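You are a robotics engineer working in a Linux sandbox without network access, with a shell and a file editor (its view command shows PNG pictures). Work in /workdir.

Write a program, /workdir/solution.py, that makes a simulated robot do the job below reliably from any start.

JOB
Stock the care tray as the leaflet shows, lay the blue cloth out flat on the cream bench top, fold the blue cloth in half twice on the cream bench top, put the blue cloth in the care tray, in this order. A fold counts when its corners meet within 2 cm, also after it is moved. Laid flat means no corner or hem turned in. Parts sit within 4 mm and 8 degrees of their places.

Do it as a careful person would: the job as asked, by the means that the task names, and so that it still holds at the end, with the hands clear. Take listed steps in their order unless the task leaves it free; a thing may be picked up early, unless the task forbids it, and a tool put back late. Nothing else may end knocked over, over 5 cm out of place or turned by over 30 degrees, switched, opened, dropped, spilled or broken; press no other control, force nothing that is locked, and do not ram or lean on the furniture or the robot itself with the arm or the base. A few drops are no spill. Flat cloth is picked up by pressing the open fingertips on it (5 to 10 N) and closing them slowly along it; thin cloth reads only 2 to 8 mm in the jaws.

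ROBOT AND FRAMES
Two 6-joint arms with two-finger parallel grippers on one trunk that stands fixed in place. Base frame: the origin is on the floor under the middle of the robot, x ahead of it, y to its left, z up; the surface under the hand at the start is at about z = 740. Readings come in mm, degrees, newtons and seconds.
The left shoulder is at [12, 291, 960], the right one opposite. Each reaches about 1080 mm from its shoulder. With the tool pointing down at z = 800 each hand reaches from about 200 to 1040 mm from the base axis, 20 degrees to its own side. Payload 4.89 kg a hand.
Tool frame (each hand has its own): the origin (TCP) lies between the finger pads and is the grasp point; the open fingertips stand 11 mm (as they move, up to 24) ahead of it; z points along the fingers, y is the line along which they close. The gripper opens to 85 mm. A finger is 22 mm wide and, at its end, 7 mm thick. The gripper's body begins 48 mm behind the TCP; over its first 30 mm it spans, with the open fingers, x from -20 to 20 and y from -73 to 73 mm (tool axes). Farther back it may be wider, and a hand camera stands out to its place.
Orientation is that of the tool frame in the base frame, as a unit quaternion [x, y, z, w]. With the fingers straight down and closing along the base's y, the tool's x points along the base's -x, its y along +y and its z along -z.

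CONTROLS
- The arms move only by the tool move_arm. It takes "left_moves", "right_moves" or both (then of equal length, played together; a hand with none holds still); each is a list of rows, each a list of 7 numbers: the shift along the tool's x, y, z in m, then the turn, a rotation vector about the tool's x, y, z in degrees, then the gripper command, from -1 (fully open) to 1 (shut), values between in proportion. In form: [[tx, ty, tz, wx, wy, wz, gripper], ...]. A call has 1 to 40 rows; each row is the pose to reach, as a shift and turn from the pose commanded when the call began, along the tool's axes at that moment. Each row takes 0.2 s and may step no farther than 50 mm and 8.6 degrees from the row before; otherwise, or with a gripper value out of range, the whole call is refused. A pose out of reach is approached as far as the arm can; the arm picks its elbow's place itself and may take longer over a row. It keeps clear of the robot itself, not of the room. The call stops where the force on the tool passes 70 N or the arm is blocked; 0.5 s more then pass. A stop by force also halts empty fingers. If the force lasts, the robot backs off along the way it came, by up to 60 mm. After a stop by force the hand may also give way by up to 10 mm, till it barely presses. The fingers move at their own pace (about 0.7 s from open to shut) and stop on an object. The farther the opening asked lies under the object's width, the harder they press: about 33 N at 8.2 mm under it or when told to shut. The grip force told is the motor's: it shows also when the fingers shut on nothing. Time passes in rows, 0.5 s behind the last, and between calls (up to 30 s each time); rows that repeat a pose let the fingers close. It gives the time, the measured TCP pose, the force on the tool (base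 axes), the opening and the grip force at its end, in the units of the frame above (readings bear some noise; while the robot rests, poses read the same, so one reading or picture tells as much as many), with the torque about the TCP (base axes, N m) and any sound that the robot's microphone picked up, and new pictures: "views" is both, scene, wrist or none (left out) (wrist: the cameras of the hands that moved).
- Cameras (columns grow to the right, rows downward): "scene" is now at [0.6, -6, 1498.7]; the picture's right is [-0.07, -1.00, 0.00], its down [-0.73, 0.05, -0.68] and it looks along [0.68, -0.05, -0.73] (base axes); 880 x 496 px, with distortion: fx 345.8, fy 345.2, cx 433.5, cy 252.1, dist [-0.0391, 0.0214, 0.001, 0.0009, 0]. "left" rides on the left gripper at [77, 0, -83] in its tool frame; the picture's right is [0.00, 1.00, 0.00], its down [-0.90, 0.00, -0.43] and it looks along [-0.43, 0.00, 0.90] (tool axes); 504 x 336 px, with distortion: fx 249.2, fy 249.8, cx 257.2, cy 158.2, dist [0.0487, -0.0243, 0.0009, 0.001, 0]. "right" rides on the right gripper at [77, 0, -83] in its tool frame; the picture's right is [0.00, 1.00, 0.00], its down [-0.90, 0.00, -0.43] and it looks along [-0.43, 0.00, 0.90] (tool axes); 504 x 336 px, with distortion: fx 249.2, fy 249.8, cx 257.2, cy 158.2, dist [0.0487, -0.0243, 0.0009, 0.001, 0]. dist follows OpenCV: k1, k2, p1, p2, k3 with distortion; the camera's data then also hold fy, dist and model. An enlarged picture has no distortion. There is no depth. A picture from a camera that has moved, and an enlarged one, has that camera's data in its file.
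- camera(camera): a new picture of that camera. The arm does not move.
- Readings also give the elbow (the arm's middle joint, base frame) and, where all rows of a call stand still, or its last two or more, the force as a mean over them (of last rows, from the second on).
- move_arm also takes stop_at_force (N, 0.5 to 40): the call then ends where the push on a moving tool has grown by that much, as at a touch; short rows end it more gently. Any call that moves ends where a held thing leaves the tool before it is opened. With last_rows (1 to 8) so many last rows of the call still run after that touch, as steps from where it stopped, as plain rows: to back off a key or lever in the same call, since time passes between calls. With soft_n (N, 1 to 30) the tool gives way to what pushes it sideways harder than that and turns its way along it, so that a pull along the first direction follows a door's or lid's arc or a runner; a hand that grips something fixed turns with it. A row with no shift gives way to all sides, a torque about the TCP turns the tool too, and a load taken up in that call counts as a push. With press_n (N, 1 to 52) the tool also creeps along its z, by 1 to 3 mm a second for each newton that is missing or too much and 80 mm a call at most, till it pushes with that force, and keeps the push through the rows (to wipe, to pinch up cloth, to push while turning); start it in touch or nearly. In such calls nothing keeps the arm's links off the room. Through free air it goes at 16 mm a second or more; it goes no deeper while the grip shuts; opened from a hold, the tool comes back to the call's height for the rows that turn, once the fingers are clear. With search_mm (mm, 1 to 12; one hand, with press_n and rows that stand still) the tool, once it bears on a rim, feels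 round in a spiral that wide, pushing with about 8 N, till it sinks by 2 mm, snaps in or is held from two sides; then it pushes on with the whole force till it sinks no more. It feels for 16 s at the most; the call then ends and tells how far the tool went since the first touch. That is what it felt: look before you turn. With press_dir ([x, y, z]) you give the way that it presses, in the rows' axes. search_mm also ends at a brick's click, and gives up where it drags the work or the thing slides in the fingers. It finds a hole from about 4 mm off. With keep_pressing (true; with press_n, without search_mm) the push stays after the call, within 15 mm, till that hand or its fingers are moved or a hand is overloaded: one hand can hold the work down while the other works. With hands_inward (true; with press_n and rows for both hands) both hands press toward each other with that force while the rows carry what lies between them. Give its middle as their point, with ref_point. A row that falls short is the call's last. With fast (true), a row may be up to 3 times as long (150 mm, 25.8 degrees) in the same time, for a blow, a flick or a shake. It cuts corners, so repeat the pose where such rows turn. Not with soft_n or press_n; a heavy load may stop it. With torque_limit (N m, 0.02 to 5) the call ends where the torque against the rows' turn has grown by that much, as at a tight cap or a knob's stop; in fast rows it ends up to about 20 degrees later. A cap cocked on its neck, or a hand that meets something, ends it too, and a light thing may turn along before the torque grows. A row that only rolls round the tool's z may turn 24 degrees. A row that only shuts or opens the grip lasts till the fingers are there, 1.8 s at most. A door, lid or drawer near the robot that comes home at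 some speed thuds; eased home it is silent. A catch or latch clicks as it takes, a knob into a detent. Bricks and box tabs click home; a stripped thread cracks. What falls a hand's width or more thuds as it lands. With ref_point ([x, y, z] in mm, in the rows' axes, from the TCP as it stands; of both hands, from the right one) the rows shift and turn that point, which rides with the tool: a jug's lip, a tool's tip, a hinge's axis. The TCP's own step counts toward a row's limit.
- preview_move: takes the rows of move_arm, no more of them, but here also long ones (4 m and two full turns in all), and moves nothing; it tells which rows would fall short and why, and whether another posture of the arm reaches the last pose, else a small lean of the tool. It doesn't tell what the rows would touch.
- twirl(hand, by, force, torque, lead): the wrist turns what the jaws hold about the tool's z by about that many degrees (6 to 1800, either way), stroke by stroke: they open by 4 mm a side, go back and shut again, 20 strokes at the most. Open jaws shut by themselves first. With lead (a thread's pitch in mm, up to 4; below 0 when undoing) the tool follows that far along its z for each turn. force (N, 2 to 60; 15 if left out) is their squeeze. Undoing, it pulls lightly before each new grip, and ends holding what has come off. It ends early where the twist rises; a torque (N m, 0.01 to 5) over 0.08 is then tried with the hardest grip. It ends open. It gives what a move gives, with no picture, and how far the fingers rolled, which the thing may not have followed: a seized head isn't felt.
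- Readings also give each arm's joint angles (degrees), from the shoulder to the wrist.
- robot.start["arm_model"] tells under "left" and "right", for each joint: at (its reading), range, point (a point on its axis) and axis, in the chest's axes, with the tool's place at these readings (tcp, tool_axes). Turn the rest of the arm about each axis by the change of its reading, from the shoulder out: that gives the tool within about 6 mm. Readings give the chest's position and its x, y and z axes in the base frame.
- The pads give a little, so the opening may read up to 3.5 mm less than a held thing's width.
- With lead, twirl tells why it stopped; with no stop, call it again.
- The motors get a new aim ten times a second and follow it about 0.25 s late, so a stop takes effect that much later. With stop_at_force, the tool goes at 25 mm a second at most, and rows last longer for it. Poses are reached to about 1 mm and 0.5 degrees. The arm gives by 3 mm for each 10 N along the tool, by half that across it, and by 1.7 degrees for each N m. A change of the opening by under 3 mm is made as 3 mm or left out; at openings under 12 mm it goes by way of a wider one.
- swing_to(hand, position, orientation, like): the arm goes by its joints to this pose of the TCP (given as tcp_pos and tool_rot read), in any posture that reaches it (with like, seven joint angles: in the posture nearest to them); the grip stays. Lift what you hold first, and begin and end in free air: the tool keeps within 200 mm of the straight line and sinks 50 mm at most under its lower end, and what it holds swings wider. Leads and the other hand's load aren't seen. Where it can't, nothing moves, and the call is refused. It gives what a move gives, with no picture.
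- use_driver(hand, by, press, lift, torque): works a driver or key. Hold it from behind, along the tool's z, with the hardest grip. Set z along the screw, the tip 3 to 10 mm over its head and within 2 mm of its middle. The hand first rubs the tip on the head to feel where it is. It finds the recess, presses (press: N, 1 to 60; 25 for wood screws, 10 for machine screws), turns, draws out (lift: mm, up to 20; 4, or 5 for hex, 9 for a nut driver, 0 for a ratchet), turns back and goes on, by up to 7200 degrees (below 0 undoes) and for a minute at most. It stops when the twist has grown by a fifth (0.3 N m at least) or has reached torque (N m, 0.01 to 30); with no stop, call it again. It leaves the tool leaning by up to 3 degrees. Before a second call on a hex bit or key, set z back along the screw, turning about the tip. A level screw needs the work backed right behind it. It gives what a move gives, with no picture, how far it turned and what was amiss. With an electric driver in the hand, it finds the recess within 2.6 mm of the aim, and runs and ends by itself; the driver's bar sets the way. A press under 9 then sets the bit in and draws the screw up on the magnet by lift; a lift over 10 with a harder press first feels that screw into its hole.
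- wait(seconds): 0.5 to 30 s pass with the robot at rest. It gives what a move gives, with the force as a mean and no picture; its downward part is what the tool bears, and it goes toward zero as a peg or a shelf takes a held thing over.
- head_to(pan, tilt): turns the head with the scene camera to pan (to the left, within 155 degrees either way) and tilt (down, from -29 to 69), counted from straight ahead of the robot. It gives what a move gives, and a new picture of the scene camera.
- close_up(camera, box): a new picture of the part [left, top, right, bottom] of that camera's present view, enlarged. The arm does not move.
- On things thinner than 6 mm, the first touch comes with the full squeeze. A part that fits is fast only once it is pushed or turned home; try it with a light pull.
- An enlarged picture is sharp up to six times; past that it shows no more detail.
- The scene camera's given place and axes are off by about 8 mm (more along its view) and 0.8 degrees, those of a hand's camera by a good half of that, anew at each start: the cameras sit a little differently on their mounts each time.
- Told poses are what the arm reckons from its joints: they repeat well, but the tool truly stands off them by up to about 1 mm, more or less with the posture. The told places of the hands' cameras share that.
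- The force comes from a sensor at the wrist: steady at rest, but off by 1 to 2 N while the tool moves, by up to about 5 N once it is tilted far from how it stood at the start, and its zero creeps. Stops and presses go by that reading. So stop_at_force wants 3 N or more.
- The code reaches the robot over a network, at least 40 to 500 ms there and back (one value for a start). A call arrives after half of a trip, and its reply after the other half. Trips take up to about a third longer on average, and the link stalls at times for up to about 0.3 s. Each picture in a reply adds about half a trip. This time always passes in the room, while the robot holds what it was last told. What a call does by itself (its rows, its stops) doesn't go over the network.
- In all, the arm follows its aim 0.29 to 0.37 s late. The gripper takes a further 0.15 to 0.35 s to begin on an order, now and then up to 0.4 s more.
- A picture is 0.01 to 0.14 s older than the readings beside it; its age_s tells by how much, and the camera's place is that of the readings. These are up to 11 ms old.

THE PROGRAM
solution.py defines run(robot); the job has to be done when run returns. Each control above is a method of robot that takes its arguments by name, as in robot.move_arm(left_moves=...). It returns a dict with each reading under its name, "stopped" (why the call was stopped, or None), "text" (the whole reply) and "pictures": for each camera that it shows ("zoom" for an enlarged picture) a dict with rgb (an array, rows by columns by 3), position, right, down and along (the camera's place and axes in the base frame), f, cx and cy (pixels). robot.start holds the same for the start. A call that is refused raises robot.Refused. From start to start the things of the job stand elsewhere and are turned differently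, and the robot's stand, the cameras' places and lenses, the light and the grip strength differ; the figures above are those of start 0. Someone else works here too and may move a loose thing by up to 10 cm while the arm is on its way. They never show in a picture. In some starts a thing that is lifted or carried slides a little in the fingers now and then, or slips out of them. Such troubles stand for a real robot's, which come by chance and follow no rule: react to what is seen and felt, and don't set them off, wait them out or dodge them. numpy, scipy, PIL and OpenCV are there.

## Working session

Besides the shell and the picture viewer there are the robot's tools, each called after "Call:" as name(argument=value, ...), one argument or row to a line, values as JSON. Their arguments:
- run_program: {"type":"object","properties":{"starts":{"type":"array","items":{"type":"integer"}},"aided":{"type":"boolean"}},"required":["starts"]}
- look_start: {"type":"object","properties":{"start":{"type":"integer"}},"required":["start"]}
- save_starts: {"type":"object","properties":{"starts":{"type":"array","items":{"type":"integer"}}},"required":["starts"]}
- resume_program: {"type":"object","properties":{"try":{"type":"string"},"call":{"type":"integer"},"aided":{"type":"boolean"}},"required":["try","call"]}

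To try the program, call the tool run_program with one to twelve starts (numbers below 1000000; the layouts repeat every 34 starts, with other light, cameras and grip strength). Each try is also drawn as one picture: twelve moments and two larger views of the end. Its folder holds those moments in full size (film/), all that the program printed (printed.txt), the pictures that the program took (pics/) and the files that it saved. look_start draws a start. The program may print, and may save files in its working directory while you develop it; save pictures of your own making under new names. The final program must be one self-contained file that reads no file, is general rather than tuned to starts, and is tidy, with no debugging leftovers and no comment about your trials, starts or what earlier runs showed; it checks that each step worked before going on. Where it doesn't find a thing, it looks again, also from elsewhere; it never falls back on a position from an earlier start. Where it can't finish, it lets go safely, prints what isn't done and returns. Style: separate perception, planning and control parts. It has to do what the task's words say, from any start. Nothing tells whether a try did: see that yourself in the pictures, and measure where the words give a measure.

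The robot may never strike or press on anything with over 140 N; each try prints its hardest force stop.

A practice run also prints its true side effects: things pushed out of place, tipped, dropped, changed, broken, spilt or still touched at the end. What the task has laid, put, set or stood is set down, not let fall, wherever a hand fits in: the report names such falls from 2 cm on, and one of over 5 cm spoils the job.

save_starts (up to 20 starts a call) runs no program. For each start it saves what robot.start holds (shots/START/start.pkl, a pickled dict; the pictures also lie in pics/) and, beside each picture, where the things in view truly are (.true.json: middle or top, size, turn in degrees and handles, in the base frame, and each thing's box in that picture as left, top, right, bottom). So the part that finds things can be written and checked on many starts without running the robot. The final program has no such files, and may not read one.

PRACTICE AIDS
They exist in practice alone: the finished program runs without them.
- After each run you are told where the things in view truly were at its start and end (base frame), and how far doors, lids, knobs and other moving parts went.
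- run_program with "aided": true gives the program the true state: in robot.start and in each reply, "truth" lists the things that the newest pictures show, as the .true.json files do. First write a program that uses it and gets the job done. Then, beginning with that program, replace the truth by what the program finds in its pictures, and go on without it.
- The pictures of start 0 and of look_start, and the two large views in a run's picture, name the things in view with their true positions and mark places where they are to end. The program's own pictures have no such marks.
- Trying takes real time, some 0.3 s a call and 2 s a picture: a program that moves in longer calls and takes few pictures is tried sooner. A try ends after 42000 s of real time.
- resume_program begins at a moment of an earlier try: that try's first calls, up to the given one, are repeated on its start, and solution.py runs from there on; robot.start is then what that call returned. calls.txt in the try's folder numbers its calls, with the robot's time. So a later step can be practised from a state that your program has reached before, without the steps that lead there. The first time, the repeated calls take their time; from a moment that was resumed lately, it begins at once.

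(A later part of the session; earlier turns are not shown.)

```bash
cd /workdir && cat src/f_cloth.py src/g_arms.py
```

```text
def blueness(view, reference, points):
    """About 1 where the view shows the cloth's colour at the points, about 0 elsewhere, NaN out of sight."""
    shade = shades(view.colours(points), reference)
    return np.minimum((shade[..., 2] - shade[..., 1]) / 0.76, shade[..., 2] / 0.3)


def largest_part(mask):
    labels, count = ndimage.label(mask)
    return labels == 1 + np.argmax(np.bincount(labels.ravel())[1:]) if count else mask


def spot_cloth(view, reference, bench):
    """Points of the bench top that the cloth covers in a view from afar."""
    corners = [bench.point(u, v) for u in (-20, BENCH_DEPTH) for v in (-BENCH_WIDTH / 2, BENCH_WIDTH / 2)]
    plan = Plan(np.min(corners, 0), np.max(corners, 0), BENCH_Z + 10, 5.0)
    blue = (np.nan_to_num(blueness(view, reference, plan.points)) > 0.55) & (bench.inset(plan.points) > 0)
    points = plan.points[largest_part(ndimage.binary_opening(blue))]
    return points if len(points) > 150 else None


# A place to pinch, with the bearing from there into the cloth.
Pinch = namedtuple("Pinch", "point inward")
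# A point of the outline: its index there, its angle, and how much it is like a corner that lies flat (0 to 1).
Tip = namedtuple("Tip", "point inward index angle squareness")


class Outline:
    """The cloth as seen from above: points 1 mm apart, running anticlockwise."""

    def __init__(self, plan, blue):
        mask = ndimage.binary_fill_holes(largest_part(ndimage.binary_opening(np.nan_to_num(blue) > 0.5)))
        self.area = float(mask.sum()) * plan.step ** 2
        self.whole = self.area > 4000 and not (ndimage.binary_dilation(mask, iterations=5) & np.isnan(blue)).any()
        if self.area > 500:
            self.centre = plan.points[mask].mean(0)
            border = max(cv2.findContours(mask.astype(np.uint8), cv2.RETR_EXTERNAL, cv2.CHAIN_APPROX_NONE)[0], key=len)
            points = plan.place(ndimage.gaussian_filter1d(border[:, 0, ::-1].astype(float), 1.0, axis=0, mode="wrap"))
            if np.cross(points - self.centre, np.roll(points, -1, 0) - self.centre)[:, 2].sum() < 0:
                points = points[::-1]
            runs = np.cumsum(np.linalg.norm(points - np.roll(points, 1, 0), axis=1))
            self.points = np.column_stack([np.interp(np.arange(runs[-1]), runs, each, period=runs[-1]) for each in points.T])
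            self.tips = self._tips()

    def run(self, first, count):
        return self.points[(first + np.arange(min(count, 0), max(count, 0))) % len(self.points)]

    def _tips(self):
        ahead, behind = (np.roll(self.points, shift, 0) - self.points for shift in (-25, 25))
        angles = np.degrees(np.arctan2(np.cross(ahead, behind)[:, 2], (ahead * behind).sum(1))) % 360
        tips = []
        for index in np.flatnonzero((angles == ndimage.minimum_filter1d(angles, 41, mode="wrap")) & (angles < 148)):
            point = self.points[index]
            legs = [self.run(index + 8 * way, 70 * way) for way in (1, -1)]
            lines = [fit_line(leg) for leg in legs]
            ways = [way * np.sign(way @ (middle - point)) for middle, way in lines]
            angle = (bearing(ways[1]) - bearing(ways[0])) % 360
            bent = max(abs(np.cross(np.vstack([leg, point]) - middle, way)[:, 2]).max()
                       for leg, (middle, way) in zip(legs, lines))
            squareness = math.exp(-0.5 * ((angle - 90) / 12) ** 2 - 0.5 * (bent / 5) ** 2)
            tips.append(Tip(point, bearing(ahead[index]) + angles[index] / 2, int(index), float(angles[index]), squareness))
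        return tips

    def edge(self, index):
        """Any point of the outline, as a tip."""
        points = self.run(index - 15, 31)
        return Tip(points[15], bearing(points[-1] - points[0]) + 90, index % len(self.points), 180.0, 0.0)

    def bulge(self, first, last):
        """How far the outline strays from the straight line, on its way from one tip to another."""
        points = self.run(first.index, (last.index - first.index) % len(self.points))
        return float(abs(np.cross(points - first.point, unit(last.point - first.point))[:, 2]).max())

    def quadrangle(self):
        """The corners of the four lines that fit the outline, anticlockwise, and the outline's distances from them."""
        box = cv2.boxPoints(cv2.minAreaRect(self.points[:, :2].astype(np.float32)))
        corners = sorted((at(corner, self.centre[2]) for corner in box), key=lambda corner: bearing(corner - self.centre))
        for _ in range(3):
            sides = np.array([side_distance(self.points, corners[i], corners[(i + 1) % 4]) for i in range(4)])
            lines = []
            for i in range(4):
                own = self.points[sides.argmin(0) == i]
                lines.append(fit_line(own, 3.0) if len(own) > 10 else (corners[i], unit(corners[(i + 1) % 4] - corners[i])))
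            corners = [meeting(lines[i - 1], lines[i]) for i in range(4)]
        return np.array(corners), np.min([side_distance(self.points, corners[i - 1], corners[i]) for i in range(4)], 0)

    def nearest(self, point):
        return self.points[np.argmin(np.linalg.norm(self.points - point, axis=1))]

    def corners(self):
        """Its four corners, anticlockwise, on the bench top; of a corner that is turned in, the middle of the crease."""
        corners = []
        for corner in self.quadrangle()[0]:
            outermost, nearest = self.points[np.argmax(self.points @ unit(corner - self.centre))], self.nearest(corner)
            corners.append(at(nearest if apart(nearest, corner) > 7 and (corner - outermost) @ (corner - self.centre) > 0
                              else outermost, BENCH_Z))
        return np.array(corners)

    def whole_corner(self, corner):
        """Where the hems beside a corner meet."""
        index = int(np.argmin(np.linalg.norm(self.points - corner, axis=1)))
        for skipped in (24, 45):
            hems = [fit_line(self.run(index + skipped * way, 40 * way)) for way in (1, -1)]
            if abs(hems[0][1] @ hems[1][1]) < 0.45:
                break
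        return at(meeting(*hems), BENCH_Z)

    def bluntness(self, corner):
        """How much is missing of the tip at a corner."""
        tip = self.whole_corner(corner)
        return apart(self.nearest(tip), tip) * np.sign((tip - corner) @ at(corner - self.centre))

    def is_open(self):
        """Whether it shows four corners, so that smoothing can do the rest."""
        corners = self.corners()
        return (self.area > 0.82 * CLOTH_SIDE ** 2 and min(side_lengths(corners)) > 0.8 * CLOTH_SIDE
                and max(map(self.bluntness, corners)) < 50)

    def is_flat(self, leeway=0.0):
        """Whether it is the whole square, with no corner or hem turned in."""
        corners = self.corners()
        return (self.area > (CLOTH_SIDE - 1.5 - leeway) ** 2 and min(side_lengths(corners)) > CLOTH_SIDE - 5 - 2 * leeway
                and abs(apart(*corners[::2]) - apart(*corners[1::2])) < 14 + 6 * leeway and max(map(self.bluntness, corners)) < 8)

    def is_oblong(self, width, length):
        """Whether it has the shape of the cloth folded to this size with its corners together."""
        sides = np.array(side_lengths(self.quadrangle()[0]))
        excess = min((np.roll(sides, first) - (width, length) * 2 for first in (0, 1)), key=norm)
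        return -16 < excess.min() and excess.max() < 17 and 0.93 < self.area / (width * length) < 1.14

    def agrees(self, views, references):
        """Whether the views show the cloth just inside this outline and none just outside it."""
        points = self.points[::5]
        outward = np.cross(np.roll(points, -2, 0) - np.roll(points, 2, 0), UP)
        outward *= 9 / np.linalg.norm(outward, axis=1, keepdims=True)
        wrong, seen = 0, 0
        for view, reference in zip(views, references):
            shown = view.shows(points - outward) & view.shows(points + outward)
            bare = likeness(shades(view.colours(points - outward), reference), "bench") > 0.1
            wrong += (shown & (bare | (blueness(view, reference, points + outward) > 0.7))).sum()
            seen += shown.sum()
        note("agrees", wrong, seen)
        return wrong <= 0.3 * seen


def corners_from(outline, side):
    """The outline's corners, beginning with those of the side that faces a bearing."""
    corners = outline.corners()
    facings = [bearing(last - first) - 90 for first, last in zip(corners, np.roll(corners, -1, 0))]
    return np.roll(corners, -np.argmin(abs(wrap(np.array(facings) - side))), 0)


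def side_lengths(corners):
    return [apart(first, last) for first, last in zip(corners, np.roll(corners, -1, 0))]


def fit_line(points, tolerance=None):
    """A point of the best line and its direction; with a tolerance, points farther off count less."""
    weights = np.ones(len(points))
    for _ in range(4 if tolerance else 1):
        middle = weights @ points / weights.sum()
        way = np.linalg.svd((points - middle) * np.sqrt(weights)[:, None], full_matrices=False)[2][0]
        weights = 1 / (1 + (np.cross(points - middle, way)[:, 2] / (tolerance or 1)) ** 2) ** 2
    return middle, way


def meeting(first, second):
    return first[0] + first[1] * cross(second[0] - first[0], second[1])[2] / (cross(first[1], second[1])[2] or 1e-6)


def side_distance(points, first, last):
    share = np.clip((points - first) @ (last - first) / max(norm(last - first) ** 2, 1e-6), 0, 1)
    return np.linalg.norm(points - first - share[:, None] * (last - first), axis=1)


def see_cloth(views, references, near, bench, z=BENCH_Z + 2):
    """The cloth's outline from views that may each show a part of it; the first view that shows a place counts."""
    plan = Plan.around(near, 380, z, 1.0)
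    blue = np.full(plan.points.shape[:2], np.nan)
    for view, reference in zip(views, references):
        seen = blueness(view, reference, plan.points)
        seen[~(view.shows(plan.points))] = np.nan
        blue = np.where(np.isnan(blue), seen, blue)
    blue[bench.inset(plan.points) < -40] = 0
    return Outline(plan, blue)


def corner_drift(view, reference, corner, outward):
    """How far a corner of the cloth, which points toward a bearing, has moved. Nothing if it is not in plain sight."""
    plan = Plan.around(corner, 28, BENCH_Z + 2, 0.5)
    points = plan.points[largest_part(ndimage.binary_opening(np.nan_to_num(blueness(view, reference, plan.points)) > 0.5, iterations=3))]
    if len(points) > 200:
        tip = points[np.argmax(points @ heading(outward))]
        if apart(tip, corner) < 22 and view.shows(ring(tip, 5, 8)[0]).all():
            return at(tip - corner)
    return np.zeros(3)


# ======================================================================================
# Planning
# ======================================================================================

CAMERA_ON_TOOL = np.array([77.0, 0.0, -83.0])
FULL_OPENING = 85.0


def fingertip_lead(opening):
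    """How far the fingertips stand ahead of the TCP."""
    return 24.0 - 13.0 * (opening / FULL_OPENING) ** 2.3


def hand_spheres(opening):
    """Fingers, gripper body and camera as spheres (x, y, z, radius) in the tool's frame."""
    half, tip = opening / 2, fingertip_lead(opening)
    spheres = [(0, 0, z, 39) for z in (-95, -130, -165)] + [(0, 0, -70, 24), (45, 0, -100, 17), (77, 0, -90, 25)]
    spheres += [(-36, 0, z, 17) for z in (-85, -115)]
    for side in (-1, 1):
        spheres += [(x, side * (half + 4), z, 5) for x in (-6, 6) for z in (tip - 5, tip - 15)]
        spheres += [(0, side * (half + 10), tip - 30, 12), (0, side * (half + 14), tip - 48, 16),
                    (0, side * (38 + half * 0.38), -62, 20)]
    return np.array(spheres, float)


class Arm:
    """Reach and bulk of one arm, with its elbow up."""
    UPPER, FORE, OFFSET, WRIST, TOOL = 425.0, 392.0, 134.0, 100.0, 242.0
    CLOSEST, ROLL, NOD, SWING = 205.0, 171.0, 169.0, 70.0

    def __init__(self, hand, start):
        self.hand, self.side = hand, 1.0 if hand == "left" else -1.0
        self.base = np.array(start["chest position"], float) + start["arm_model"][hand]["point"][0]

    def facing(self, pose):
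        """Bearing of the plane in which the arm bends."""
        reach = pose.p - self.TOOL * pose.R[:, 2] - self.base
        return bearing(reach) + self.side * math.degrees(math.asin(self.OFFSET / max(apart(reach, (0, 0)), 135.0)))

    def _wrist(self, pose):
        outward = heading(self.facing(pose))
        normal = np.array([-outward[1], outward[0], 0.0])
        link = unit(cross(pose.R[:, 2], normal))
        centre = pose.p - self.TOOL * pose.R[:, 2]
        knuckle = centre - self.WRIST * link - self.base
        return outward, -self.side * normal, link, centre, knuckle @ outward, knuckle[2]

    def _bend(self, out, up):
        """How far the upper arm and the forearm rise over the level, in radians."""
        stretch = min(max(math.hypot(out, up), 40.0), self.UPPER + self.FORE - 1e-6)
        return tuple(math.atan2(up, out) + way * math.acos((near ** 2 + stretch ** 2 - far ** 2) / (2 * near * stretch))
                     for way, near, far in ((1, self.UPPER, self.FORE), (-1, self.FORE, self.UPPER)))

    def slack(self, pose):
        """Room left to the ends of the arm's range, in mm; negative out of reach."""
        outward, inward, link, centre, out, up = self._wrist(pose)
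        stretch = math.hypot(out, up)
        roll = math.degrees(math.acos(min(max(-link @ pose.R[:, 0], -1.0), 1.0)))
        nod = math.degrees(math.atan2(link[2], link @ outward) - self._bend(out, up)[1])
        swing = math.degrees(math.asin(min(abs(pose.R[:, 2] @ inward), 1.0)))
        return min(self.UPPER + self.FORE - stretch, stretch - self.CLOSEST, apart(centre, self.base) - 180.0,
                   5.0 * min(self.ROLL - roll, self.NOD - nod, self.SWING - swing))

    def spheres(self, pose, opening):
        outward, inward, link, centre, out, up = self._wrist(pose)
        rise = self._bend(out, up)[0]
        elbow = self.base + self.UPPER * (math.cos(rise) * outward + math.sin(rise) * UP)
        end = self.base + out * outward + up * UP
        knuckle = centre - self.WRIST * link
        links = ((self.base + 138 * inward, elbow + 138 * inward, 6, 62), (elbow + 150 * inward, elbow, 3, 62),
                 (elbow, end, 8, 46), (end - 15 * inward, knuckle, 4, 44), (knuckle - 15 * link, centre, 3, 44),
                 (centre - 15 * pose.R[:, 2], centre + 50 * pose.R[:, 2], 2, 44))
        parts = [np.column_stack([first + np.outer(np.arange(count) / (count - 1), last - first), [radius] * count])
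                 for first, last, count, radius in links]
        hand = hand_spheres(opening)
        hand[:, :3] = pose.p + hand[:, :3] @ pose.R.T
        return np.vstack(parts + [hand])

    def own_gap(self, pose):
        """From the hand to the upper arm and the forearm, and from the arm to the plate that it stands on."""
        spheres = self.spheres(pose, FULL_OPENING)
        plate = Placed(self.base, 0).box_distance(spheres[9:, :3], (-500, -1100, -900), (109, 1100, -158))
        return min(gap_between(spheres[:15], spheres[26:]) - 5, (plate - spheres[9:, 3]).min())

    def _lean_and_yaw(self, pose):
        axis = cross(-UP, pose.R[:, 2])
        lean = unit(axis) * math.degrees(math.atan2(norm(axis), -pose.R[2, 2]))
        facing = self.facing(pose)
        return lean, facing + wrap(yaw_of(rotation(-lean) @ pose.R) - facing)

    def steps_between(self, first, last, pace):
        (lean, yaw), (last_lean, last_yaw) = self._lean_and_yaw(first), self._lean_and_yaw(last)
        turn = math.hypot(norm(last_lean - lean), last_yaw - yaw)
        return max(1, math.ceil(norm(last.p - first.p) / pace), math.ceil(turn / 7.5))

    def between(self, first, last, count):
        """count poses up to the last one, rolling the way round that the wrist allows."""
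        (lean, yaw), (last_lean, last_yaw) = self._lean_and_yaw(first), self._lean_and_yaw(last)
        return [Pose(first.p + t * (last.p - first.p),
                     rotation(lean + t * (last_lean - lean)) @ tool_axes(yaw + t * (last_yaw - yaw)))
                for t in np.arange(1, count + 1) / count]

    def reaching(self, yaw, place, slack=15.0, most=36):
        """The pose with this yaw that leans outward no more than it has to; place gives the TCP for the axes."""
        upright = tool_axes(yaw)
        outward = bearing(place(upright) - self.base)
        for lean in range(0, most + 1, 3):
            axes = leaned(upright, outward, lean)
            pose = Pose(place(axes), axes)
            if self.slack(pose) >= slack:
                return pose
        return None

    def viewpoint(self, target, distance, yaw, sight=(-12.0, 0.0), most=36):
        """A pose from which the hand's camera sees the target; sight: angles from the tool's z to its x and y."""
        ray = unit([math.tan(math.radians(sight[0])), math.tan(math.radians(sight[1])), 1.0])
        return self.reaching(yaw, lambda axes: target - axes @ (ray * distance + CAMERA_ON_TOOL), most=most)

    def rest(self):
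        """Out of the way, and out of the scene camera's sight of the bench."""
        return Pose(np.array([400.0, self.side * 520.0, 1060.0]), tool_axes(0))


def gap_between(spheres, others):
    distances = np.linalg.norm(spheres[:, None, :3] - others[None, :, :3], axis=2)
    return float((distances - spheres[:, 3:] - others[:, 3]).min())


def item_spheres(item):
    kind = item.kind
    heights = np.linspace(kind.radius, kind.height - kind.radius, 4)
    return np.column_stack([item.foot + heights[:, None] * item.axis, [kind.radius * 1.25] * 4])


def item_distance(item, points):
    along = (points - item.foot) @ item.axis
    radial = np.linalg.norm(points - item.foot - along[..., None] * item.axis, axis=-1)
    distances = []
    for low, high, radius, _, _ in item.kind.bands:
        out = np.stack([radial - radius, np.maximum(low - along, along - high)], -1)
        distances.append(np.linalg.norm(np.maximum(out, 0), axis=-1) + np.minimum(out.max(-1), 0))
    return np.min(distances, 0)


class World:
    """What is known of the things on the bench.

    heap: points of the cloth while it is to be left alone; shunned: poses in which a hand failed to clasp it."""

    def __init__(self):
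        self.bench = self.tray = self.leaflet = self.heap = None
        self.items = {}
        self.stocked, self.shunned = [], []

    def empty_holes(self):
        return [kind for kind in LEAFLET_ORDER if kind not in self.stocked]

    def standing(self):
        seated = [Item(kind, self.tray.hole(kind, Tray.FLOOR), UP) for kind in self.stocked]
        return seated + [item for kind, item in self.items.items() if kind not in self.stocked]

    def distance(self, points, but=None):
        """From the points to the nearest thing, leaving out the item of one kind."""
        distances = [thing.distance(points) for thing in (self.tray, self.leaflet) if thing]
        distances += [item_distance(item, points) for item in self.standing() if item.kind is not but]
        if self.heap is not None:
            distances.append(np.linalg.norm(points[..., None, :] - self.heap, axis=-1).min(-1) - 35)
        return np.min(distances, 0) if distances else np.full(points.shape[:-1], 1e3)

    def resting_places(self, plan, kind, in_tray=False):
        """The places of the plan where an item could be."""
        points = plan.points.reshape(-1, 3)
        points = points[self.bench.inset(points) > 0]
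        heights = self.tray.support(points)
        points = (points + heights[:, None] * UP)[(heights == 0) | in_tray]
        return points[self.distance(points + UP * kind.radius, kind) > kind.radius - 8]

    def roomy_places(self, near, kind):
        """Places on the bench with room all round, the nearest first."""
        points = self.resting_places(Plan.around(near, 500, BENCH_Z, 50.0), kind)
        points = points[(self.distance(points + UP * 20, kind) > 85) & (self.bench.inset(points) > 70)]
        return sorted(points, key=lambda point: apart(point, near))

    def over_bench(self, points):
        return self.bench.distance(points) if self.bench else points[:, 2] - BENCH_Z

    def clearance(self, spheres, but=None):
        """From the spheres to the nearest thing, and from all but the fingers to the bench."""
        bulky = spheres[spheres[:, 3] > 16]
        return float(min((self.distance(spheres[:, :3], but) - spheres[:, 3]).min(),
                         (self.over_bench(bulky[:, :3]) - bulky[:, 3]).min(initial=1e3)))


def plan_route(arm, world, start, goal, opening, others, load=None, pace=45.0):
    """Poses from start to goal that keep clear of things and of the other arm, as low and direct as may be.

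    load: the held item, in the tool's frame."""
    def room(pose):
        spheres = arm.spheres(pose, opening)
        free = min(world.clearance(spheres, load and load.kind), gap_between(spheres, others) - 15)
        if load:
            carried = item_spheres(Item(load.kind, pose.p + pose.R @ load.foot, pose.R @ load.axis))
            free = min(free, (world.distance(carried[:, :3], load.kind) - carried[:, 3]).min() + 12)
        return free

    needed = min(20.0, room(start) - 2, room(goal) - 2)
    low = max(start.p[2], goal.p[2])
    detours = [[]]
    for pull in (0.0, 0.12, 0.3):
        for z in (low, low + 30, low + 70, low + 130):
            detours.append([Pose(at(pose.p + pull * (arm.base - pose.p), z), pose.R) for pose in (start, goal)])
    detours.append([Pose(start.p + UP * 40, start.R), arm.rest(), Pose(goal.p + UP * 40, goal.R)])
    for detour in detours:
        stations, poses = [start] + detour + [goal], []
        for first, last in zip(stations, stations[1:]):
            if norm(last.p - first.p) > 0.01 or last is goal or not np.allclose(first.R, last.R):
                poses += arm.between(first, last, arm.steps_between(first, last, pace))
        halfway = [Pose((a.p + b.p) / 2, b.R) for a, b in zip([start] + poses, poses)]
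        if all(arm.slack(pose) > 1 for pose in poses) and all(room(pose) >= needed for pose in poses + halfway):
            return poses
    return None
```

```bash
cd /workdir && cat src/h_grasps.py src/m_control.py src/r_run.py src/z_debug.py
```

```text
Grasp = namedtuple("Grasp", "cost hand yaw pitch seat_yaw")


def open_for(kind):
    return 2 * kind.radius + 16


def grasp_pose(kind, foot, yaw, pitch, lift=0.0):
    return Pose(foot + UP * (kind.hold + lift + 0.2 * pitch), tool_axes(yaw, pitch))


def grasp_room(arm, world, kind, foot, yaw, pitch):
    """Clearance for coming down on an upright item; negative if the arm cannot."""
    poses = [grasp_pose(kind, foot, yaw, pitch, lift) for lift in (0, 35, kind.height - kind.hold + 50)]
    if min(arm.slack(pose) for pose in poses) < 12:
        return -1e3
    return min(world.clearance(arm.spheres(pose, open_for(kind)), kind) for pose in poses)


def crowding(room):
    return 3.0 * max(0.0, 16.0 - room)


def plan_grasps(arms, world, item, seat, turn=None):
    """Ways to take an upright item to a seat, the best first; turn is the one that its label asks for."""
    kind, yaws, plans = item.kind, np.arange(-180, 180, 10), []
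    for arm, pitch in itertools.product(arms.values(), (0, 10, 20, 30)):
        if len(plans) > 200 and pitch:
            continue
        takes = [(yaw, grasp_room(arm, world, kind, item.foot, yaw, pitch)) for yaw in yaws]
        seats = [(yaw, grasp_room(arm, world, kind, seat, yaw, pitch)) for yaw in yaws]
        facings = [bearing(place - arm.base) for place in (item.foot, seat)]
        for (yaw, room), (seat_yaw, seat_room) in itertools.product(takes, seats):
            if min(room, seat_room) > 2:
                cost = (crowding(room) + crowding(seat_room) + 1.5 * pitch + 0.02 * apart(seat, arm.base)
                        + 0.04 * (abs(wrap(yaw - facings[0])) + abs(wrap(seat_yaw - facings[1]))))
                if turn is not None:
                    left = wrap(turn - (seat_yaw - yaw))
                    seat_yaw, cost = (seat_yaw + left, cost) if abs(left) <= 5 else (seat_yaw, cost + 15 + 0.1 * abs(left))
                plans.append(Grasp(cost, arm.hand, float(yaw), pitch, float(seat_yaw)))
    return sorted(plans)


def plan_stroke(arms, world, kind, turn):
    """Hand, pitch, first and last yaw for as much of a turn of a seated item as there is room for."""
    seat, best = world.tray.hole(kind, Tray.FLOOR), None
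    for arm, pitch in itertools.product(arms.values(), (0, 15)):
        facing = bearing(seat - arm.base)
        yaws = facing + math.copysign(1, turn) * np.arange(-150, 151, 5)
        free = [grasp_room(arm, world, kind, seat, yaw, pitch) > 5 for yaw in yaws]
        for i in np.flatnonzero(free):
            span = min(abs(turn), 5.0 * (len(list(itertools.takewhile(bool, free[i:]))) - 1))
            last = yaws[i] + math.copysign(span, turn)
            merit = span - pitch - 0.02 * abs((yaws[i] + last) / 2 - facing)
            if span > 0 and (best is None or merit > best[0]):
                best = (merit, arm.hand, pitch, float(yaws[i]), float(last))
    return best and best[1:]


def plan_relay(arms, world, item):
    """A grasp and a place on the bench from where the item can be taken to its hole, or None."""
    seat = world.tray.hole(item.kind, Tray.FLOOR)
    for place in world.roomy_places((item.foot + seat) / 2, item.kind)[:12]:
        first = plan_grasps(arms, world, item, place)
        if first and plan_grasps(arms, world, Item(item.kind, place, UP), seat):
            return first[0], place
    return None


def lying_grasp(item, yaw, pitch):
    """The pose that takes a lying item by its middle with the fingertips just clear of what it lies on."""
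    kind, axes = item.kind, tool_axes(yaw, pitch)
    lead = fingertip_lead(2 * kind.radius)
    pad = item.foot + item.axis * 0.6 * kind.height
    height = max(kind.radius - 8 + lead * -axes[2, 2], lead * -axes[2, 2] + 11 * abs(axes[2, 0]) + 2)
    height += item.foot[2] - kind.radius
    return Pose(pad + axes[:, 2] * (height - pad[2]) / axes[2, 2], axes)


def plan_righting(arms, world, item):
    """How to take a lying item and put it down: upright if that can be, else lying so that it can be righted.

    Returns the hand, the pose to take it in and the pose to put it down in, or None."""
    kind, along = item.kind, bearing(item.axis)

    def fits(arm, pose):
        poses = [pose, Pose(pose.p + UP * 70, pose.R)]
        return all(arm.slack(each) > 8 and world.clearance(arm.spheres(each, open_for(kind)), kind) > 0 for each in poses)

    places = world.roomy_places(item.foot, kind)[:25]
    for yaw, pitch in ((along, -52), (along, -42), (along, 0), (along + 180, 0), (along, 25), (along, -25),
                       (along + 180, 25), (along + 180, -25)):
        take = lying_grasp(item, yaw, pitch)
        foot = take.R.T @ (item.foot - take.p)
        for arm in sorted(arms.values(), key=lambda arm: apart(arm.base, item.foot)):
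            for place in places if fits(arm, take) else ():
                outward = bearing(place - arm.base)
                if pitch < -40:
                    options = [(tool_axes(outward + aside, 90 + pitch), place) for aside in (0, -45, 45)]
                else:
                    place = place + UP * kind.radius + heading(outward) * kind.height / 2
                    options = [(tool_axes(yaw + outward + 180 + aside - along, pitch), place) for aside in (-50, 50)]
                for axes, place in options:
                    put = Pose(place - axes @ foot, axes)
                    if fits(arm, put):
                        return arm.hand, take, put
    return None


# ======================================================================================
# Control
# ======================================================================================

class Control:
    """The robot's arms, grippers and cameras."""

    def __init__(self, robot, world):
        self.robot, self.world, self.state = robot, world, dict(robot.start)
        self.arms = {hand: Arm(hand, robot.start) for hand in HANDS}
        self.asked = {hand: min(self.opening(hand), FULL_OPENING) for hand in HANDS}
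        self.loads = dict.fromkeys(HANDS)
        self.mounts = {camera: np.zeros(6) for camera in ("scene", *HANDS)}

    def call(self, control, **arguments):
        reply = getattr(self.robot, control)(**arguments)
        self.state.update(reply)
        return reply

    def pose(self, hand):
        return Pose(np.array(self.state[hand + "_tcp_pos"], float),
                    Rotation.from_quat(self.state[hand + "_tool_rot"]).as_matrix())

    def opening(self, hand):
        return float(self.state[hand + "_opening"])

    def force(self, hand):
        return np.array(self.state[hand + "_ft_force"], float)

    def carried(self, hand):
        load, pose = self.loads[hand], self.pose(hand)
        return Item(load.kind, pose.p + pose.R @ load.foot, pose.R @ load.axis)

    def spheres(self, hand):
        return self.arms[hand].spheres(self.pose(hand), self.opening(hand))

    def _rows(self, hand, poses, openings):
        """Rows count from the commanded pose, which lies off the measured one by what the arm gives."""
        now, force = self.pose(hand), self.force(hand)
        give = (now.R.T @ force) * (0.15, 0.15, 0.3) if norm(force) > 3 else np.zeros(3)
        return [[*((now.R.T @ (pose.p - now.p) + give) / 1000).tolist(), *rotation_vector(now.R.T @ pose.R).tolist(),
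                 1 - 2 * min(max(float(opening), 0.0), FULL_OPENING) / FULL_OPENING]
                for pose, opening in zip(poses, openings)]

    def play(self, paths, openings=None, **options):
        """Plays equally long lists of poses, by hand. Returns why the move stopped early, or None."""
        count = len(next(iter(paths.values())))
        openings = {hand: np.broadcast_to((openings or self.asked).get(hand, self.asked[hand]), count)
                    for hand in paths}
        for first in range(0, count, 40):
            part = slice(first, first + 40)
            reply = self.call("move_arm", **options, **{hand + "_moves": self._rows(hand, path[part], openings[hand][part])
                                                        for hand, path in paths.items()})
            self.asked.update({hand: float(openings[hand][part][-1]) for hand in paths})
            if reply["stopped"]:
                return reply["stopped"]
            if not options and any(norm(self.pose(hand).p - path[part][-1].p) > 12 for hand, path in paths.items()):
                return "fell short"
        return None

    def move(self, stations, pace=45.0, openings=None, **options):
        """Moves the hands in step along straight lines through their stations."""
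        paths = {hand: [self.pose(hand)] for hand in stations}
        for goals in zip(*stations.values()):
            count = max(self.arms[hand].steps_between(paths[hand][-1], goal, pace) for hand, goal in zip(stations, goals))
            for hand, goal in zip(stations, goals):
                paths[hand] += self.arms[hand].between(paths[hand][-1], goal, count)
        return self.play({hand: path[1:] for hand, path in paths.items()}, openings, **options)

    def lift(self, hands, height, pace=30.0):
        """Straight up, or as far as the arms reach."""
        goals = {}
        for hand in hands:
            now = self.pose(hand)
            poses = [Pose(now.p + UP * height * share, now.R) for share in (1.0, 0.75, 0.5, 0.25)]
            goals[hand] = [next((pose for pose in poses if self.arms[hand].slack(pose) > 2), now)]
        return self.move(goals, pace)

    def grip(self, hands, opening, **options):
        return self.play({hand: [self.pose(hand)] for hand in hands}, dict.fromkeys(hands, opening), **options)

    def route(self, hand, goal, opening=None, pace=45.0):
        width = max(self.opening(hand), opening or 0.0)
        return plan_route(self.arms[hand], self.world, self.pose(hand), goal, width, self.spheres(OTHER[hand]),
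                          self.loads[hand], pace)

    def travel(self, hand, goal, opening=None, pace=45.0):
        """Takes a hand to a pose in free air by a clear way. Returns why it did not get there, or None."""
        poses = self.route(hand, goal, opening, pace)
        if poses is None:
            return "no clear way"
        return self.play({hand: poses}, None if opening is None else {hand: opening})

    def rest(self, hands=HANDS):
        for hand in sorted(hands, key=lambda hand: -self.pose(hand).p[2]):
            goal, now = self.arms[hand].rest(), self.pose(hand)
            if norm(now.p - goal.p) > 10:
                self.travel(hand, goal)

    def _view(self, picture, camera):
        return View(picture, camera, self.mounts[camera]).hide(np.vstack([self.spheres(hand) for hand in HANDS]))

    def turn_head(self, target):
        sight = np.asarray(target, float) - self.robot.start["pictures"]["scene"]["position"]
        reply = self.call("head_to", pan=bearing(sight), tilt=math.degrees(math.atan2(-sight[2], apart(sight, (0, 0)))))
        return self._view(reply["pictures"]["scene"], "scene")

    def look(self, camera):
        return self._view(self.call("camera", camera=camera)["pictures"][camera], camera)

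    def enlarge(self, view, points, margin=0.0):
        """An enlarged picture of the part of the camera's present view that holds the points."""
        points = np.atleast_2d(points)
        pixels = view.project(points)
        pad = margin * view.focal[0] / max(((points - view.eye) @ view.axes[:, 2]).min(), 30.0)
        low = np.clip(pixels.min(0) - pad, 0, view.size - 24)
        high = np.clip(pixels.max(0) + pad, low + 24, view.size)
        reply = self.call("close_up", camera=view.camera, box=[int(value) for value in (*low, *high)])
        return self._view(reply["pictures"]["zoom"], view.camera)

    def look_closely(self, camera, points, margin):
        return self.enlarge(self.look(camera), points, margin)


def let_go_of_all(stocking, folding):
    """Sets down whatever the hands hold and takes them out of the way."""
    control = stocking.control
    for hand in HANDS:
        if control.loads[hand]:
            stocking.put_down(hand)
        elif folding.holding([hand]):
            folding.lower(hand)
            folding.release([hand])
    control.rest()


def run(robot):
    world = World()
    control = Control(robot, world)
    survey = Survey(control)
    stocking, folding = Stocking(control, survey), Folding(control, survey)
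    try:
        survey.first_look()
        stocking.run()
        save_cal(robot, control, survey); note("STOCKED")
        folding.run()
        note("DONE")
        print("Done: the tray is stocked, and the cloth lies folded in it.")
    except Exception as trouble:
        note(traceback.format_exc())
        undone = [f"put the {kind.name} in its hole" for kind in world.empty_holes()] + list(Folding.STEPS[folding.steps_done:])
        print(f"Stopped: {trouble}. Not done: {'; '.join(undone)}.")
    try:
        let_go_of_all(stocking, folding)
    except robot.Refused as refusal:
        print(f"The hands could not be taken clear: {refusal}")


import traceback, pickle, time
_LOG = open("log.txt", "w")
_C = []
def _fmt(a):
    if isinstance(a, (float, np.floating)): return "%.2f" % a if abs(a) < 10 else "%.1f" % a
    if isinstance(a, np.ndarray): return np.array2string(a, precision=1, suppress_small=True, separator=",", max_line_width=300).replace(" ", "").replace("\n", "")
    if isinstance(a, (tuple, list)): return "(" + " ".join(_fmt(x) for x in a) + ")"
    return str(a)
def note(*a):
    print("%5.0f" % (_C[0].state["clock"] if _C else 0), "#%d" % _N[0], *map(_fmt, a), file=_LOG, flush=True)
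_N = [0]
_call = Control.call
def _logged(self, control, **k):
    if not _C: _C.append(self)
    r = _call(self, control, **k); _N[0] += 1
    if r.get("stopped"): note("   STOP", r["stopped"][:150])
    if "sound" in r.get("text", "") or "thud" in r.get("text", ""): note("   SOUND", [l for l in r["text"].split("\n") if "sound" in l or "thud" in l])
    return r
Control.call = _logged
_play = Control.play
def _played(self, paths, openings=None, **o):
    r = _play(self, paths, openings, **o)
    if r == "fell short": note("   SHORT", {h: _fmt(self.pose(h).p - p[-1].p) for h, p in paths.items()}, [l for l in self.state["text"].split("\n") if not l.startswith(("left_", "right_", "chest", "head", "clock"))])
    return r
Control.play = _played
_travel = Control.travel
def _travelled(self, hand, goal, *a, **k):
    r = _travel(self, hand, goal, *a, **k)
    if r == "no clear way": note("   NOWAY", hand, self.pose(hand).p, goal.p)
    return r
Control.travel = _travelled
def truth(name):
    for t in _C[0].state.get("truth") or []:
        if t["name"] == name and "centre" in t: return t
ROUNDS = 14
_S = [0]
def cloth_truth():
    t = truth("blue cloth")
    if not t: return None
    return t
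def show(outline, views):
    _S[0] += 1
    plan = Plan.around(outline.centre, 240, BENCH_Z + 2, 1.0)
    im = np.full(plan.points.shape, np.nan)
    for v in views: im = np.where(np.isnan(im), v.colours(plan.points), im)
    im = np.ascontiguousarray((np.nan_to_num(im) * 1.3).clip(0, 255)[::-1, ::-1, ::-1].astype(np.uint8))
    px = lambda p: (int(479 - plan.cell(p)[1]), int(479 - plan.cell(p)[0]))
    for t in outline.tips:
        cv2.line(im, px(t.point), px(t.point + heading(t.inward) * 16), (0, 255, 255), 1)
        cv2.putText(im, "%d/%d" % (t.angle, t.squareness * 10), px(t.point - heading(t.inward) * 12), 0, 0.5, (0, 0, 0), 1)
    t = cloth_truth(); txt = "%d #%d" % (_S[0], _N[0])
    if t:
        for i, c in enumerate(t["own_corners"]): cv2.circle(im, px(c), 4, (0, 0, 255), 2 if c[2] < 747 else 1)
        txt += " " + str(t.get("lies_open", ""))
        note("TRUE", t.get("lies_open"), np.array(t["own_corners"]))
    if outline.area > 0.78 * 290 ** 2:
        C = outline.corners()
        note("FACT", outline.area / 290 ** 2, t and t["lies_open"], "sides", np.array(side_lengths(C)).round(), "skew", apart(*C[::2]) - apart(*C[1::2]), "blunt", np.array([outline.bluntness(c) for c in C]).round())
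    cv2.putText(im, txt, (4, 26), 0, 0.9, (0, 0, 200), 2)
    cv2.imwrite("cl_%02d.png" % _S[0], im)
    pickle.dump((outline, t), open("cl_%02d.pkl" % _S[0], "wb")) if False else np.save("cl_%02d.npy" % _S[0], outline.points)
def hang(): pass
def own():
    t = truth("blue cloth"); return np.array(t["own_corners"], float) if t else None
def drawn(before, firsts):
    if before is None: return
    _C[0].look("left"); now = own()
    if now is None: return
    f = Placed((firsts["left"].p + firsts["right"].p) / 2, bearing(firsts["left"].p - firsts["right"].p) - 90)
    note("drawn", f.local(before)[:, :2].round(), "du", (f.local(now) - f.local(before))[:, 0].round())
def hung():
    c = _C[0]
    if c.state.get("truth") is None: return
    m = (c.pose("left").p + c.pose("right").p) / 2; c.look_closely("scene", m - UP * 70, 170)
    if own() is not None: note("PIC", _N[0], "hang", Placed(m, bearing(c.pose("left").p - m) - 90).local(own()).round())
def report(tag, frame, outline):
    C = own(); Q, miss = outline.quadrangle(); K = outline.corners(); k = int(np.argmax([(Q[i] + Q[(i + 1) % 4]) @ frame.axes[0] for i in range(4)]))
    sil = ("sil", np.roll(side_lengths(Q), -k).round(), np.roll(side_lengths(K), -k).round(), miss.max(), outline.area / 290 ** 2)
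    if C is None: return note("GAP", tag, *sil)
    L = frame.local(C); D = np.linalg.norm(C[:, None] - C[None], axis=2)
    pairs = sorted((D[i, j], i, j) for i in range(4) for j in range(i))
    if pairs[2][0] > 100:
        out = []
        for d, i, j in sorted(pairs[:2], key=lambda p: -L[p[1], 1]):
            lo, hi = sorted((i, j), key=lambda k: C[k, 2]); out.append((round(d), (L[hi] - L[lo]).round()))
        note("GAP", tag, out, *sil)
    else:
        o = np.argsort(C[:, 2], kind="stable"); note("GAP", tag, round(D.max()), o, (L[o] - L[o[0]])[1:].round(), *sil)
    pickle.dump((tag, frame.centre, frame.yaw, outline.points, C), open("gap_%02d.pkl" % _S[0], "wb"))
def save_cal(robot, control, survey):
    w, st = control.world, robot.start
    pickle.dump((control.mounts, survey.references, [(t.centre, t.yaw) for t in (w.bench, w.tray, w.leaflet)],
                 {"arm_model": st["arm_model"], "chest position": st["chest position"], "pictures": {"scene": {"position": st["pictures"]["scene"]["position"]}}}, True), open("cal.pkl", "wb"))
def bl(fresh=False):
    if _C[0].state.get("truth") is None: return None
    if fresh: _C[0].look("left")
    o = own(); return None if o is None else _C[0].world.bench.local(o).round()
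```

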